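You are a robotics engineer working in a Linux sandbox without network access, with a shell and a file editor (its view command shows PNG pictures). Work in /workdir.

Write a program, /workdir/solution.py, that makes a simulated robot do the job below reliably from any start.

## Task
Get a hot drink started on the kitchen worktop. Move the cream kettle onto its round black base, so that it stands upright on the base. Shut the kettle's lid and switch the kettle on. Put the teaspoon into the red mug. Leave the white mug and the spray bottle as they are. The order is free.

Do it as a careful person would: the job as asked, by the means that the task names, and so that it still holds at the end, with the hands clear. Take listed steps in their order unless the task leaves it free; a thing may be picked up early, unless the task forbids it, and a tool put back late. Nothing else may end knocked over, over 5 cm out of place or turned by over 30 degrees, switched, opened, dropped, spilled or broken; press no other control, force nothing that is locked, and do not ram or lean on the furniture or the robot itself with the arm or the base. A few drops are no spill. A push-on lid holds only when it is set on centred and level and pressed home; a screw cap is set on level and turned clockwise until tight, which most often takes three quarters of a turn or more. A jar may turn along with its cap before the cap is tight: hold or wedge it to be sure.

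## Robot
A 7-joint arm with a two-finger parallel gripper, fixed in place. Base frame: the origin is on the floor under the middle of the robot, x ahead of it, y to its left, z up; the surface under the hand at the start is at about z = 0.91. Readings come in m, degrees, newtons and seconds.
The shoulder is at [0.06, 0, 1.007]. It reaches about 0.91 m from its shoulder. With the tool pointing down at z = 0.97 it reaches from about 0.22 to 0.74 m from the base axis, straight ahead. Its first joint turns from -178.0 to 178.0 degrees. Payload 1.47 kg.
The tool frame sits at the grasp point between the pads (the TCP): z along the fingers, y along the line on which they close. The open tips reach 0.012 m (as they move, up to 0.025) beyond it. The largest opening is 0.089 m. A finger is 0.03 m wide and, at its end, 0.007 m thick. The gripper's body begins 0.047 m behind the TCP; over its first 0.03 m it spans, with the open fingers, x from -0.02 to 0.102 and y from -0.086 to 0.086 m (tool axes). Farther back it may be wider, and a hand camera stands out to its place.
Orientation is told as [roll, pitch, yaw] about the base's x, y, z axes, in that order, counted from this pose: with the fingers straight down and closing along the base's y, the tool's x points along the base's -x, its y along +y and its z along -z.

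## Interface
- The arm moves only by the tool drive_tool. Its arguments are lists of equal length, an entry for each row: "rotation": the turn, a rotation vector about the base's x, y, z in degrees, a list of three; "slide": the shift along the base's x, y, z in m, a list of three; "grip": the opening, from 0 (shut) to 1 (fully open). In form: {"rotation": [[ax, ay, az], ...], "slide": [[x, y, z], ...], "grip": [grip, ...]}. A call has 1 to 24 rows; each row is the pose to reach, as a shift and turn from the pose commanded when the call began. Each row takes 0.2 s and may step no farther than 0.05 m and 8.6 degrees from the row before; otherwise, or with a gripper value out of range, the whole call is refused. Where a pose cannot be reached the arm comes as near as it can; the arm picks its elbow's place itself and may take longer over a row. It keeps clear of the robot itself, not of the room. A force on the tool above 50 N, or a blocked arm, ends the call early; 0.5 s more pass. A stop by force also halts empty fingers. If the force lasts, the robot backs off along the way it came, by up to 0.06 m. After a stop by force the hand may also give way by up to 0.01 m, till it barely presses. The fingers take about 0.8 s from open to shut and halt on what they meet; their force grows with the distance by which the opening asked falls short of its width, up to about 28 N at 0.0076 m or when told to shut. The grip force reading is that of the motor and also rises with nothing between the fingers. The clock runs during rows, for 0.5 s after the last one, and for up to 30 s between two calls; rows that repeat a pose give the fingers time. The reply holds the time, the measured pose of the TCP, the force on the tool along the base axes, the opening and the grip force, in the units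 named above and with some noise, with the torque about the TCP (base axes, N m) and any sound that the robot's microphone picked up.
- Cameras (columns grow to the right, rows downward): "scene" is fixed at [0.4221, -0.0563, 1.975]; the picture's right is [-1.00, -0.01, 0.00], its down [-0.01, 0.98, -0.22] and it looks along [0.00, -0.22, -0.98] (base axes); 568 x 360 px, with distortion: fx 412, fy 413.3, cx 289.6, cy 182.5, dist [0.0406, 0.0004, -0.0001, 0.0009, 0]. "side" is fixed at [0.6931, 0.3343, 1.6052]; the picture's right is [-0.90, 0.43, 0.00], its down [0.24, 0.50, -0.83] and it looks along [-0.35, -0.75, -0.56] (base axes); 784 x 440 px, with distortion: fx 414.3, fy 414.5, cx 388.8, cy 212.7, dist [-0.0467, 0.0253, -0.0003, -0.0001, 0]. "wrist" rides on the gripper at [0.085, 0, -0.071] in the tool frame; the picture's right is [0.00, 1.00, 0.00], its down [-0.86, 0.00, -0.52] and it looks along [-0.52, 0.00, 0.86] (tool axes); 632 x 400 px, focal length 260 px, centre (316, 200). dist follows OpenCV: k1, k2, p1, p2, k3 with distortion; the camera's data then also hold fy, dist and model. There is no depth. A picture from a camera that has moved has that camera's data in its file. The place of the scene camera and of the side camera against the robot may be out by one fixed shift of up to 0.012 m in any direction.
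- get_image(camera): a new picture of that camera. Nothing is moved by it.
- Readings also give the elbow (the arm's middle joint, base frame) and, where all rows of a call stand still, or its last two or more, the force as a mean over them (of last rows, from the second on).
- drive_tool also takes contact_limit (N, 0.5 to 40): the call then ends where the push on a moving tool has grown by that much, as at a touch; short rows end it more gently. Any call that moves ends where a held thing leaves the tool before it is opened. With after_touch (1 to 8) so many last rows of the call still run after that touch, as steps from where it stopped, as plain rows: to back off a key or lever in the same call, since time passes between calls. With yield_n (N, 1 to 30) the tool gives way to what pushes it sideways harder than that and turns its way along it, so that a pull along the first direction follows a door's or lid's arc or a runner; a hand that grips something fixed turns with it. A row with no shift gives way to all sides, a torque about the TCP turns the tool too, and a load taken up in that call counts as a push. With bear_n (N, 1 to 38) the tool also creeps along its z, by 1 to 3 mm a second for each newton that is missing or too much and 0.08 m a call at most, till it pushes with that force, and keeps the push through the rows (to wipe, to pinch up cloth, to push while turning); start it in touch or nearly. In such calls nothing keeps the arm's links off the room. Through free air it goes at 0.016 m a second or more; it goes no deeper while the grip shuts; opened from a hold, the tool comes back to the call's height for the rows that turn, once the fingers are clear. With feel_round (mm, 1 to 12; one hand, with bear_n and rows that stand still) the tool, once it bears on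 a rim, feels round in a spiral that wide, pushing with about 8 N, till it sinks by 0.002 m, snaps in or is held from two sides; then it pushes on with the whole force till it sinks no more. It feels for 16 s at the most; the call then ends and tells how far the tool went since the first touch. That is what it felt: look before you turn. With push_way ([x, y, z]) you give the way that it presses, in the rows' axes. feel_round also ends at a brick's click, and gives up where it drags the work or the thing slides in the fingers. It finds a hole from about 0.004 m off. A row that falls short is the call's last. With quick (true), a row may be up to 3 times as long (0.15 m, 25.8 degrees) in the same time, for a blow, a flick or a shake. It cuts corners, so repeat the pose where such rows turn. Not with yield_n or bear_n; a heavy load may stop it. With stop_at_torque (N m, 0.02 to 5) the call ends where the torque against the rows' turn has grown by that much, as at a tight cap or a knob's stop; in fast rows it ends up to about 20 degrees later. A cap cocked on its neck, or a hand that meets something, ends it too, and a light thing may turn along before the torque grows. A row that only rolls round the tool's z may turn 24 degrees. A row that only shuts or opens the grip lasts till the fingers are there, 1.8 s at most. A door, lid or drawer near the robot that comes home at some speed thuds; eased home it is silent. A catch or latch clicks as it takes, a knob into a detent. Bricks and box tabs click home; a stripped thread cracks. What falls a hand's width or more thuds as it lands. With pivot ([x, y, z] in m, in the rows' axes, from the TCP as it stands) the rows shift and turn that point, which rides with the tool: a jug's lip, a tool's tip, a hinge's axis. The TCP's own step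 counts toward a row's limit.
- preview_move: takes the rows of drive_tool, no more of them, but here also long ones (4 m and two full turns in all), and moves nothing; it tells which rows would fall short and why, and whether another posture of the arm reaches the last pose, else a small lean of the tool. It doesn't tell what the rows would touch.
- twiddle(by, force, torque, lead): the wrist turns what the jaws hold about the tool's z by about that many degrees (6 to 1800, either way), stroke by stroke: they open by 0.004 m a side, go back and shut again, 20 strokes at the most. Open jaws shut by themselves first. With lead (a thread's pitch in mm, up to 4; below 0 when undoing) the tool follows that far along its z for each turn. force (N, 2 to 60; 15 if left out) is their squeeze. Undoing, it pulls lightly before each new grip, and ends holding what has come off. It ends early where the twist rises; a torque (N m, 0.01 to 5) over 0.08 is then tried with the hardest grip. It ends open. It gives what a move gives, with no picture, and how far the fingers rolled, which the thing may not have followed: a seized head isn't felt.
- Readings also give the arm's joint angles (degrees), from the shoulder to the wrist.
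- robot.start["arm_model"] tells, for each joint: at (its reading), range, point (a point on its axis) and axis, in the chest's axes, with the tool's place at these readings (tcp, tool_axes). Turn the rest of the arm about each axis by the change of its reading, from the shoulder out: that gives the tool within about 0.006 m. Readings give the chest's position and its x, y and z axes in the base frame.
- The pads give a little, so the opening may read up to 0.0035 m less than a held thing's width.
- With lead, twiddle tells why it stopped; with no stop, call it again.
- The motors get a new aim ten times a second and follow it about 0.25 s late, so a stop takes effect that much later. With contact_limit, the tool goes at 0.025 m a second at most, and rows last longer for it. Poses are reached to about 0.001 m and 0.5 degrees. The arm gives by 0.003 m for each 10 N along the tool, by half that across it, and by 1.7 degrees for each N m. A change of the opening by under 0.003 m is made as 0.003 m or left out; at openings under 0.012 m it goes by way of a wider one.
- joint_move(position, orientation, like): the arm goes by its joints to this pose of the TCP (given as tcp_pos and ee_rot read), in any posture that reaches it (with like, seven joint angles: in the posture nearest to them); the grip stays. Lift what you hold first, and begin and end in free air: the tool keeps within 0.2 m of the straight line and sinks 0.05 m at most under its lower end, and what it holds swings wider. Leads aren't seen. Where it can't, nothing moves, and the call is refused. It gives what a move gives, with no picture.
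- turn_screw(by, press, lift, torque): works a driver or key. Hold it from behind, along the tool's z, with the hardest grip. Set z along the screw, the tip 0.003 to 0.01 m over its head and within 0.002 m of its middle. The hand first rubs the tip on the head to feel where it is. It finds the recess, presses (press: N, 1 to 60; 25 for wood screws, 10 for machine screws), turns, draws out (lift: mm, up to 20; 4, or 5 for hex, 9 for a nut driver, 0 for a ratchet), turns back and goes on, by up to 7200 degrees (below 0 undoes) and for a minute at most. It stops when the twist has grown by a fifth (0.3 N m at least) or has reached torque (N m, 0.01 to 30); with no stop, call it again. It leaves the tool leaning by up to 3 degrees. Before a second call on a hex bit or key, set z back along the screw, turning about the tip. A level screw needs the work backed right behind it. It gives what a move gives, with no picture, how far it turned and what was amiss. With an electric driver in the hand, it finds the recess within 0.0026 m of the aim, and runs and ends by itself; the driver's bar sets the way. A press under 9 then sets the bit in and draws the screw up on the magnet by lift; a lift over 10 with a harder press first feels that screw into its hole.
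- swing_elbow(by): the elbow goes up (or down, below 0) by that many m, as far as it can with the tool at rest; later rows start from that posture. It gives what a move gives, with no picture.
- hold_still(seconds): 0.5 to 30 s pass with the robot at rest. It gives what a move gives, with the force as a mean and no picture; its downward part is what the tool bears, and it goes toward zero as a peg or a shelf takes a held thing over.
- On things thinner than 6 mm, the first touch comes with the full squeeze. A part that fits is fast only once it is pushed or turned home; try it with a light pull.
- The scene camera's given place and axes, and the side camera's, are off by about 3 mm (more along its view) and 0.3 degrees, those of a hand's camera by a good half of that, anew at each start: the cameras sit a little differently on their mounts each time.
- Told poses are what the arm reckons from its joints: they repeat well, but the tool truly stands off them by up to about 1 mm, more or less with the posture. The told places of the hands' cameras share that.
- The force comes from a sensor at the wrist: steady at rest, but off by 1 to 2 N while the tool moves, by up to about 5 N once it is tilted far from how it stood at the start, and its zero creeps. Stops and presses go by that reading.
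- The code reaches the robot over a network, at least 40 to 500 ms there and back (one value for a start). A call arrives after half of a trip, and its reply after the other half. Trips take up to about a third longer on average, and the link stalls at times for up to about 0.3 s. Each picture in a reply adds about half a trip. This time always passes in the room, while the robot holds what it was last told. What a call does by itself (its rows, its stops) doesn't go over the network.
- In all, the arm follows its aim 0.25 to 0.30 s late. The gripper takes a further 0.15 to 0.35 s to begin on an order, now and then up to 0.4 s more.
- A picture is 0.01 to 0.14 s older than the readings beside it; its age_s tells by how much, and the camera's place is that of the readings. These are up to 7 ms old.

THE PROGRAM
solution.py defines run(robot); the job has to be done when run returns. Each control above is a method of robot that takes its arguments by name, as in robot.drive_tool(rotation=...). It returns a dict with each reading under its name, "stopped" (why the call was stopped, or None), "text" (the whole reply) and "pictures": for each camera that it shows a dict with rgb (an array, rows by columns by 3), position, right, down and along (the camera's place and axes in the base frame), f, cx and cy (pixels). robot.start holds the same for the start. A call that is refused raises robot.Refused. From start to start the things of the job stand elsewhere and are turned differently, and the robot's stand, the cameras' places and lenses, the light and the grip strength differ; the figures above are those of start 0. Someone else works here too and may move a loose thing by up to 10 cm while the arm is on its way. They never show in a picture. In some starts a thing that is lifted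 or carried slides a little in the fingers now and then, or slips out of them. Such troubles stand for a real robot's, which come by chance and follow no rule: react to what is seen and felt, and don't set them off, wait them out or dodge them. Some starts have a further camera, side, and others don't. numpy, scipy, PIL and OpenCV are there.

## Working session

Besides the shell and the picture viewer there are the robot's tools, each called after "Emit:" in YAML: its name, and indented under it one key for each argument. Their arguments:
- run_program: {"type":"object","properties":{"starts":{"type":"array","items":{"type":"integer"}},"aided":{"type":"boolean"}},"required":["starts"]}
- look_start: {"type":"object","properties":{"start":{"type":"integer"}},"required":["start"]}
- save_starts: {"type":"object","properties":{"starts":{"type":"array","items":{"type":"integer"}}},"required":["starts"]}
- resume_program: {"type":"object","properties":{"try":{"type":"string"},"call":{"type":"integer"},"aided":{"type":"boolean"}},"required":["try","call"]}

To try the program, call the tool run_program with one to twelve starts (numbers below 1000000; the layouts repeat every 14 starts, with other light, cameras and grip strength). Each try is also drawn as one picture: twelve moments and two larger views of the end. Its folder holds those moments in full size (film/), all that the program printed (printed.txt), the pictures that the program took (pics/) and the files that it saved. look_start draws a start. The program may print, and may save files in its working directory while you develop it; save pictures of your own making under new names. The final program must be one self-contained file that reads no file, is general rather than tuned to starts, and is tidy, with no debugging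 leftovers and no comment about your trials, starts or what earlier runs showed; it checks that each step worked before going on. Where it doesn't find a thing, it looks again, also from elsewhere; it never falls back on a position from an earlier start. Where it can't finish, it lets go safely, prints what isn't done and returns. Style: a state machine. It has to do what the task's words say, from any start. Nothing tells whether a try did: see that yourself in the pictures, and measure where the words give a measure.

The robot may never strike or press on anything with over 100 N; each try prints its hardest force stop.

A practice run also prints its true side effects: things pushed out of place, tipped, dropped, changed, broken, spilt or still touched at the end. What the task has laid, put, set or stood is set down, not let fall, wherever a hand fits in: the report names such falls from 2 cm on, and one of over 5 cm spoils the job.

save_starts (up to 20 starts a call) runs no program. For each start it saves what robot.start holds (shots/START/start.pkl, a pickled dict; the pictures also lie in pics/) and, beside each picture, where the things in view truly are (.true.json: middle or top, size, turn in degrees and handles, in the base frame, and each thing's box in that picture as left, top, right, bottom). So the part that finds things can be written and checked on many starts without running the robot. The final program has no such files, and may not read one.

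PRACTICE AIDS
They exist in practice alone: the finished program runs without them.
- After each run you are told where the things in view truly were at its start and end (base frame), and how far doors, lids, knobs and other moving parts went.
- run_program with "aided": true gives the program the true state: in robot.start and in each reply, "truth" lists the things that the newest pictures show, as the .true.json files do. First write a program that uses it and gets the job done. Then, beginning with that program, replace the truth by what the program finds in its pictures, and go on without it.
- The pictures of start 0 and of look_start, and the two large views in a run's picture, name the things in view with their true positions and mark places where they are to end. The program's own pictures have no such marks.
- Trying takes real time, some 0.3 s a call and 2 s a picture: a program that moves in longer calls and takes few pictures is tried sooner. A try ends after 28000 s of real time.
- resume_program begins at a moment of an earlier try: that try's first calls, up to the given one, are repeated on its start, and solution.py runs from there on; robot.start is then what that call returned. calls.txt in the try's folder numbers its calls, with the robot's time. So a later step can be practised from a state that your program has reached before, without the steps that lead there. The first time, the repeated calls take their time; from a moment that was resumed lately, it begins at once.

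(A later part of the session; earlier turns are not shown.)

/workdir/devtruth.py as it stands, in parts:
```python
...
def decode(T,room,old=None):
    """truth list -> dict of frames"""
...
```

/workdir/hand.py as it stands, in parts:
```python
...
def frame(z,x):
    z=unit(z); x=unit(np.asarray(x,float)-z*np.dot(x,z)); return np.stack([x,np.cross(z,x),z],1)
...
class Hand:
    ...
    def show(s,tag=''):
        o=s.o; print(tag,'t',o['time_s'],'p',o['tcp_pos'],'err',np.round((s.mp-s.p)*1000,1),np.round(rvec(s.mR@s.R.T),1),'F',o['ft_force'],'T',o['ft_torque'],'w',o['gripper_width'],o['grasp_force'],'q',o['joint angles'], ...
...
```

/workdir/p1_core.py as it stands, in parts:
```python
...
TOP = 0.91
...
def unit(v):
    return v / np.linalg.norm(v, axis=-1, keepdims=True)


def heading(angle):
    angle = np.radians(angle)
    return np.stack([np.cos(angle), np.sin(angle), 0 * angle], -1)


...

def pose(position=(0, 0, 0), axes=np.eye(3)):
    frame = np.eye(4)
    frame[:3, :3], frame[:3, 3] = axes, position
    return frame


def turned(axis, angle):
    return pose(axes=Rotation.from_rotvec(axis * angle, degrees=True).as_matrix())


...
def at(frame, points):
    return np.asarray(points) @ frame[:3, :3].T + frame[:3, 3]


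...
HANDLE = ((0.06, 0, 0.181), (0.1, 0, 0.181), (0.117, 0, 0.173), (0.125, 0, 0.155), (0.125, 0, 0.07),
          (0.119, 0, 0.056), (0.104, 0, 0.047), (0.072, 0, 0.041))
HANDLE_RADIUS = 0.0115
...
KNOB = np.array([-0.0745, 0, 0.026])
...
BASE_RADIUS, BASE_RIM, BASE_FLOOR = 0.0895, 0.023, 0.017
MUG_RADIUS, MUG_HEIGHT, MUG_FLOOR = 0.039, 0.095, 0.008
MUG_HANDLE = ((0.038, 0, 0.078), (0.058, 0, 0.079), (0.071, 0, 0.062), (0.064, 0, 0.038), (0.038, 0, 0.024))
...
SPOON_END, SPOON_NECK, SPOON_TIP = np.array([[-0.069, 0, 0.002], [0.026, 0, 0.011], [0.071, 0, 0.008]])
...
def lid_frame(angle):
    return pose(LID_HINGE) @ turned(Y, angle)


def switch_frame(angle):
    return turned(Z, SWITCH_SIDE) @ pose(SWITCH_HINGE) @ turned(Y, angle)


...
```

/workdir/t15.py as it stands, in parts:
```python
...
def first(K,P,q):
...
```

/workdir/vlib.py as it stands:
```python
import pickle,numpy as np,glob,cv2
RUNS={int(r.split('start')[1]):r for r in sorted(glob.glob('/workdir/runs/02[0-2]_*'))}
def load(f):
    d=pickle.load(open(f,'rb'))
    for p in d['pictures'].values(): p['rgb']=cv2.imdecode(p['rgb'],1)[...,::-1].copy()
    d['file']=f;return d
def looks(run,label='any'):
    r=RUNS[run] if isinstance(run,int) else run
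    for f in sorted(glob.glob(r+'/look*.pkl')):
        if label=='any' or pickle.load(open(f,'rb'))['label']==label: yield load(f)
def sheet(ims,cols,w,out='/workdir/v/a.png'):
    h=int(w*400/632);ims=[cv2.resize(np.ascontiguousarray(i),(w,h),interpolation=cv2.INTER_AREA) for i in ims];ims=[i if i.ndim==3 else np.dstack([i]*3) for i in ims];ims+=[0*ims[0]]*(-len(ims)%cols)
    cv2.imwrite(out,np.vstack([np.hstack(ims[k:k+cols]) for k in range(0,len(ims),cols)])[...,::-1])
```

```bash
cd /workdir
python3 -c "
from vlib import *
ims=[]
for r in (4,9,13):
    L=list(looks(r));print([(d['label'],list(d['pictures'])) for d in L][:2],[d['label'] for d in L])
    ims+=[L[1]['pictures']['wrist']['rgb'],L[2]['pictures']['wrist']['rgb'],L[0]['pictures']['scene']['rgb']]
sheet(ims,3,560)"
```

```text
[('start', ['scene', 'wrist', 'side']), (None, ['scene', 'wrist', 'side'])] ['start', None, None, None, 'kettle', 'kettle', 'kettle', 'kettle', 'base', 'base', 'kettle', 'spoon', 'red mug', 'red mug', 'kettle', 'kettle']
[('start', ['scene', 'wrist', 'side']), (None, ['scene', 'wrist', 'side'])] ['start', None, None, 'kettle', 'kettle', 'kettle', 'kettle', 'base', 'base', 'kettle', 'spoon', 'red mug', 'red mug', 'kettle', 'kettle']
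[('start', ['scene', 'wrist', 'side']), (None, ['scene', 'wrist', 'side'])] ['start', None, None, 'kettle', 'kettle', 'kettle', 'kettle', 'base', 'base', 'kettle', 'spoon', 'red mug', 'red mug', 'kettle', 'kettle']
```

View /workdir/v/a.png

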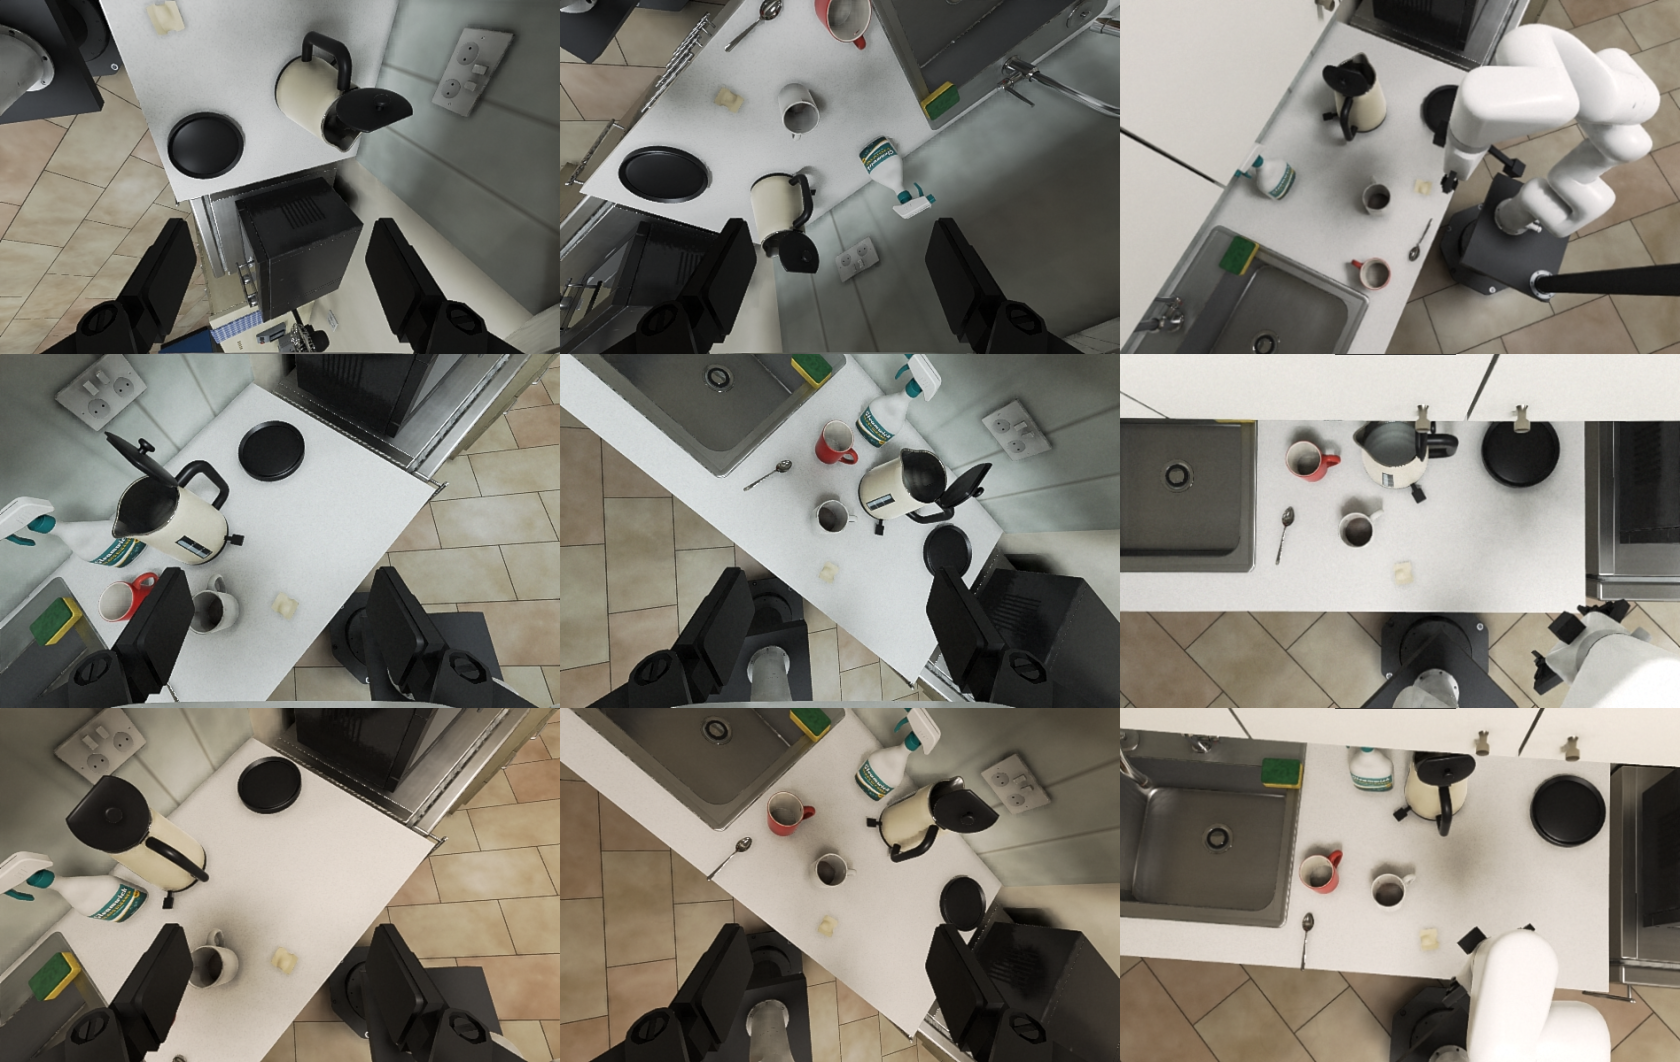

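```bash
cd /workdir
cat > p3a_shapes.py <<'E'


# ---------------------------------------------------------------- how the things look

# A shape is a list of convex pieces: (colour, points). Where two colours meet, the first one named here tells the edge.
DARK, RED, TEAL, CREAM, GREY, PALE, WHITE, NOTHING = range(8)


def ring(radius, z=0.0, count=28):
    return radius * heading(np.arange(count) * 360 / count) + z * Z


def drum(colour, *levels):
    """A piece for each stretch between the levels (z, radius)."""
    return [(colour, np.vstack([ring(r0, z0), ring(r1, z1)])) for (z0, r0), (z1, r1) in zip(levels, levels[1:])]


def block(colour, low, high, count=2):
    return [(colour, np.array(list(itertools.product(*np.linspace(low, high, count).T))))]


def bent_rod(colour, path, wide, thick):
    """A rod along a path in the plane y = 0; wide and thick are its half widths across and in that plane."""
    path = np.array(path, float)
    normals, circle = np.cross(unit(np.gradient(path, axis=0)), Y), ring(1.02, count=12)
    rings = [point + circle[:, :1] * w * Y + circle[:, 1:2] * t * normal
             for point, normal, w, t in zip(path, normals, np.broadcast_to(wide, len(path)), np.broadcast_to(thick, len(path)))]
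    return [(colour, np.vstack(pair)) for pair in zip(rings, rings[1:])]


def placed(frame, shape):
    return [(colour, at(frame, points)) for colour, points in shape]


def mug_shape(colour):
    return drum(colour, (0.002, 0.036), (0.012, MUG_RADIUS), (MUG_HEIGHT, MUG_RADIUS)) \
        + [(GREY if colour == WHITE else WHITE, ring(MUG_RADIUS - 0.003, MUG_HEIGHT))] + bent_rod(colour, MUG_HANDLE, 0.006, 0.005)


KETTLE_BODY = drum(DARK, (0, 0.075), (0.012, 0.0775)) + drum(CREAM, (0.012, 0.0775), (0.03, 0.078), (0.11, 0.0703), (0.19, 0.0625)) \
    + [(DARK, ring(0.06, 0.192))]
KETTLE_HANDLE = bent_rod(DARK, HANDLE, HANDLE_RADIUS, HANDLE_RADIUS)
KETTLE_LID = placed(pose((-0.062, 0, 0)), drum(DARK, (-0.004, 0.063), (0.002, 0.063))) + placed(pose(KNOB), drum(DARK, (-0.008, 0.012), (0, 0.012)))
KETTLE_SWITCH = block(DARK, (0.005, -0.005, -0.003), (0.028, 0.005, 0.003)) + block(DARK, (0.026, -0.013, -0.004), (0.054, 0.013, 0.004))
SHAPES = {
    "base": drum(DARK, (0, BASE_RADIUS), (BASE_RIM, BASE_RADIUS)),
    "red mug": mug_shape(RED),
    "white mug": mug_shape(WHITE),
    "bottle": drum(WHITE, (0, 0.04), (0.13, 0.04), (0.2, 0.015)),
    "spoon": bent_rod(GREY, (SPOON_END, (-0.03, 0, 0.006), SPOON_NECK), (0.004, 0.004, 0.0023), 0.001)
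    + [(GREY, ring(1) * (0.023, 0.0145, 0) + (0.049, 0, 0.009))],
}


def kettle_shape(lid, switch):
    return KETTLE_BODY + KETTLE_HANDLE + placed(lid_frame(lid), KETTLE_LID) + placed(switch_frame(switch), KETTLE_SWITCH)
E
cat > p3b_view.py <<'E'


# ---------------------------------------------------------------- pictures

Outline = namedtuple("Outline", "ends part normals colours signs whole")


class View:
    """A picture with its camera, and with a map for each colour."""

    def __init__(self, picture):
        self.frame = pose(picture["position"], np.transpose([picture["right"], picture["down"], picture["along"]]))
        self.focal = np.array([picture["f"], picture.get("fy", picture["f"])])
        self.centre = np.array([picture["cx"], picture["cy"]]) - 0.5
        image = np.ascontiguousarray(picture["rgb"])
        if picture.get("dist") is not None:
            matrix = np.array([[self.focal[0], 0, self.centre[0]], [0, self.focal[1], self.centre[1]], [0, 0, 1]])
            image = cv2.undistort(image, matrix, np.array(picture["dist"], float))
        self.image = cv2.GaussianBlur(image.astype(np.float32), (0, 0), 0.6)
        self.blind = np.uint8(cv2.dilate(np.uint8(image.max(2) == 0), np.ones((1, 1))) * 0)
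        self.hidden = self.blind
        self.maps = None

    def project(self, points):
        local = (points - self.frame[:3, 3]) @ self.frame[:3, :3]
        return local[..., :2] / np.maximum(local[..., 2:], 0.005) * self.focal + self.centre, local[..., 2]

    @staticmethod
    def sample(image, pixels, outside=None):
        """The image at these pixels; beyond its border the given value, or else the nearest."""
        flat = pixels.reshape(-1, 2).astype(np.float32)
        rows = np.resize(flat, (len(flat) // 1000 + 1, 1000, 2))
        values = cv2.remap(image, rows, None, cv2.INTER_NEAREST if image.dtype == np.uint8 else cv2.INTER_LINEAR,
                           borderMode=cv2.BORDER_REPLICATE if outside is None else cv2.BORDER_CONSTANT, borderValue=outside or 0)
        return values.reshape((-1,) + image.shape[2:])[:len(flat)].reshape(pixels.shape[:-1] + image.shape[2:])

    def balance(self, white):
        """Make the colour maps, given the colour that the worktop has in this picture."""
        r, g, b = np.moveaxis(self.image / np.float32(white), -1, 0)
        value = (r + g + b) / 3
        light = np.log(value + 0.08)
        dark = np.clip((0.55 - value) / 0.33, 0, 1)
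        red = np.clip(((r - np.maximum(g, b)) / (value + 0.08) - 0.2) / 0.4, 0, 1)
        teal = np.clip(((np.minimum(g, b) - r) / (value + 0.15) - 0.1) / 0.25, 0, 1)
        cream = np.clip(((np.minimum(r, g) - b) / (value + 0.1) - 0.02) / 0.09, 0, 1)
        self.maps = {DARK: dark * (1 - red), RED: red, TEAL: teal, CREAM: cream, GREY: -light / 0.25, PALE: light / 0.35, WHITE: light / 0.12}

    def paint(self, shape, canvas):
        """Paint the pieces' colours, the far ones first. Gives each piece's corners, as indices into all points."""
        points = np.vstack([piece for _, piece in shape])
        pixels, depths = self.project(points)
        pixels = np.clip(pixels, -30000, 30000)
        starts = np.cumsum([0] + [len(piece) for _, piece in shape])
        distances = np.linalg.norm(np.add.reduceat(points, starts[:-1]) / np.diff(starts)[:, None] - self.frame[:3, 3], axis=1)
        corners = []
        for k in np.argsort(-distances):
            ahead = starts[k] + np.flatnonzero(depths[starts[k]:starts[k + 1]] > 0.01)
            if len(ahead) > 2:
                hull = ahead[cv2.convexHull(pixels[ahead].astype(np.float32), returnPoints=False)[:, 0]]
                cv2.fillConvexPoly(canvas, np.round(pixels[hull] * 8).astype(np.int32), int(shape[k][0] + 8 * len(corners)), shift=3)
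                corners.append(hull)
        return pixels, corners

    def covered_by(self, shape, margin):
        canvas = np.full(self.blind.shape, -1, np.int16)
        self.paint(shape, canvas)
        return cv2.dilate(np.uint8(canvas >= 0), np.ones((2 * margin + 1,) * 2, np.uint8))

    def outline(self, shape, spacing=4):
        """Probes along the edges of the shape that this picture should show."""
        canvas = np.full(self.blind.shape, -1, np.int16)
        pixels, corners = self.paint(shape, canvas)
        if not corners:
            return None
        ends = np.vstack([np.c_[hull, np.roll(hull, -1)] for hull in corners])
        order = np.repeat(np.arange(len(corners)), [len(hull) for hull in corners])
        sides = pixels[ends[:, 1]] - pixels[ends[:, 0]]
        lengths = np.linalg.norm(sides, axis=1) + 1e-6
        counts = np.diff(np.r_[0, np.cumsum(np.minimum(lengths, 2000)) // spacing]).astype(int)
        side = np.repeat(np.arange(len(ends)), counts)
        part = (np.arange(len(side)) - np.repeat(np.cumsum(counts) - counts, counts) + 0.5) / counts[side]
        points = np.vstack([piece for _, piece in shape])
        spots = self.project(probe_points(points, ends[side], part))[0]
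        normals = sides[side, ::-1] * (1, -1) / lengths[side, None]
        inner, outer = (self.pick(canvas, spots + way * normals, -1) for way in (-0.7, 1.8))
        colours = np.array([inner % 8, np.where(outer < 0, NOTHING, outer % 8)])
        edge = (inner // 8 == order[side]) & (outer // 8 < order[side]) & (colours[0] != colours[1])
        seen = edge & (self.pick(self.hidden, spots, 1) == 0)
        if seen.sum() < 4:
            return None
        return Outline(ends[side][seen], part[seen], normals[seen], colours.min(0)[seen],
                       np.where(colours[0] < colours[1], 1, -1)[seen], edge.sum())

    @staticmethod
    def pick(image, pixels, outside):
        x, y = np.round(pixels).astype(int).T
        within = (x >= 2) & (y >= 2) & (x < image.shape[1] - 2) & (y < image.shape[0] - 2)
        return np.where(within, image[y * within, x * within], outside)

    def edges(self, outline, points, spread):
        """Seek each edge along its normal. Gives how far off it is and how clear, with the search's width in pixels."""
        spots, depths = self.project(probe_points(points, outline.ends, outline.part))
        step = np.maximum(spread * self.focal[0] / depths, 2.5) / 6
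        offsets = np.arange(-6, 7)
        along = spots[:, None] + (offsets * step[:, None])[..., None] * outline.normals[:, None]
        across = (np.maximum(step, 1.3)[:, None] * outline.normals)[:, None]
        steps = np.zeros(along.shape[:2])
        for colour in np.unique(outline.colours):
            which = outline.colours == colour
            inner, outer = self.sample(self.maps[colour], np.stack([(along - across)[which], (along + across)[which]]))
            steps[which] = np.abs(inner - outer) if colour == WHITE else (inner - outer) * outline.signs[which, None]
        steps = np.maximum(steps, 0)
        peak = np.argmax(np.tanh(steps)[:, 1:-1] * (1 - 0.008 * offsets[1:-1] ** 2), 1) + 1
        around = np.take_along_axis(steps, peak[:, None] + (-1, 0, 1), 1)
        bend = np.maximum(2 * around[:, 1] - around[:, 0] - around[:, 2], 1e-3)
        offset = offsets[peak] + np.clip((around[:, 2] - around[:, 0]) / (2 * bend), -1, 1)
        return offset * step, np.clip(2 * around[:, 1] - 0.2, 0, 1), 6 * step


def probe_points(points, ends, part):
    return points[..., ends[:, 0], :] * (1 - part[:, None]) + points[..., ends[:, 1], :] * part[:, None]
E
cat > build.sh <<'E'
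cd /workdir; cat p1_core.py p2_moves.py $(ls p3?_*.py) p4_job.py > main.py
E
bash build.sh; cat >> vlib.py <<'E'
import main as M, devtruth
from main import *
def room_of(run):
    a,u0,v0=devtruth.KF[run%14];return turned(Z,a)@pose((u0,v0,TOP))
def truth_of(d,run):
    return devtruth.decode(d['truth'],room_of(run))
def shape_of(n,T): return placed(T[n],kettle_shape(T.get('lid',0),T.get('switch',0)) if n=='kettle' else SHAPES[n])
COL=[(255,0,255),(0,255,0),(255,128,0),(0,128,255),(255,0,0),(255,255,0),(0,255,255)]
def draw(v,shapes,gain=1.5,scale=2):
    im=cv2.resize(np.uint8(255*np.clip(v.image/255*gain,0,1)**.8),None,fx=scale,fy=scale,interpolation=cv2.INTER_CUBIC)
    for s in shapes:
        o=v.outline(s)
        if o is None: continue
        px=v.project(probe_points(np.vstack([p for _,p in s]),o.ends,o.part))[0]
        for p,c in zip(px,o.colours): cv2.circle(im,tuple(np.round((p+.5)*scale-.5).astype(int).tolist()),1,COL[c],-1)
    return im
E
python3 -c "
from vlib import *
ims=[]
for r,ks in ((9,(3,6,9)),(13,(5,10,13))):
    L=list(looks(r))
    for k in ks:
        d=L[k];T=truth_of(d,r);v=View(d['pictures']['wrist']);ims+=[draw(v,[shape_of(n,T) for n in T if n in SHAPES or n=='kettle'])]
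sheet(ims,2,900)"
```

```text
(no output)
```

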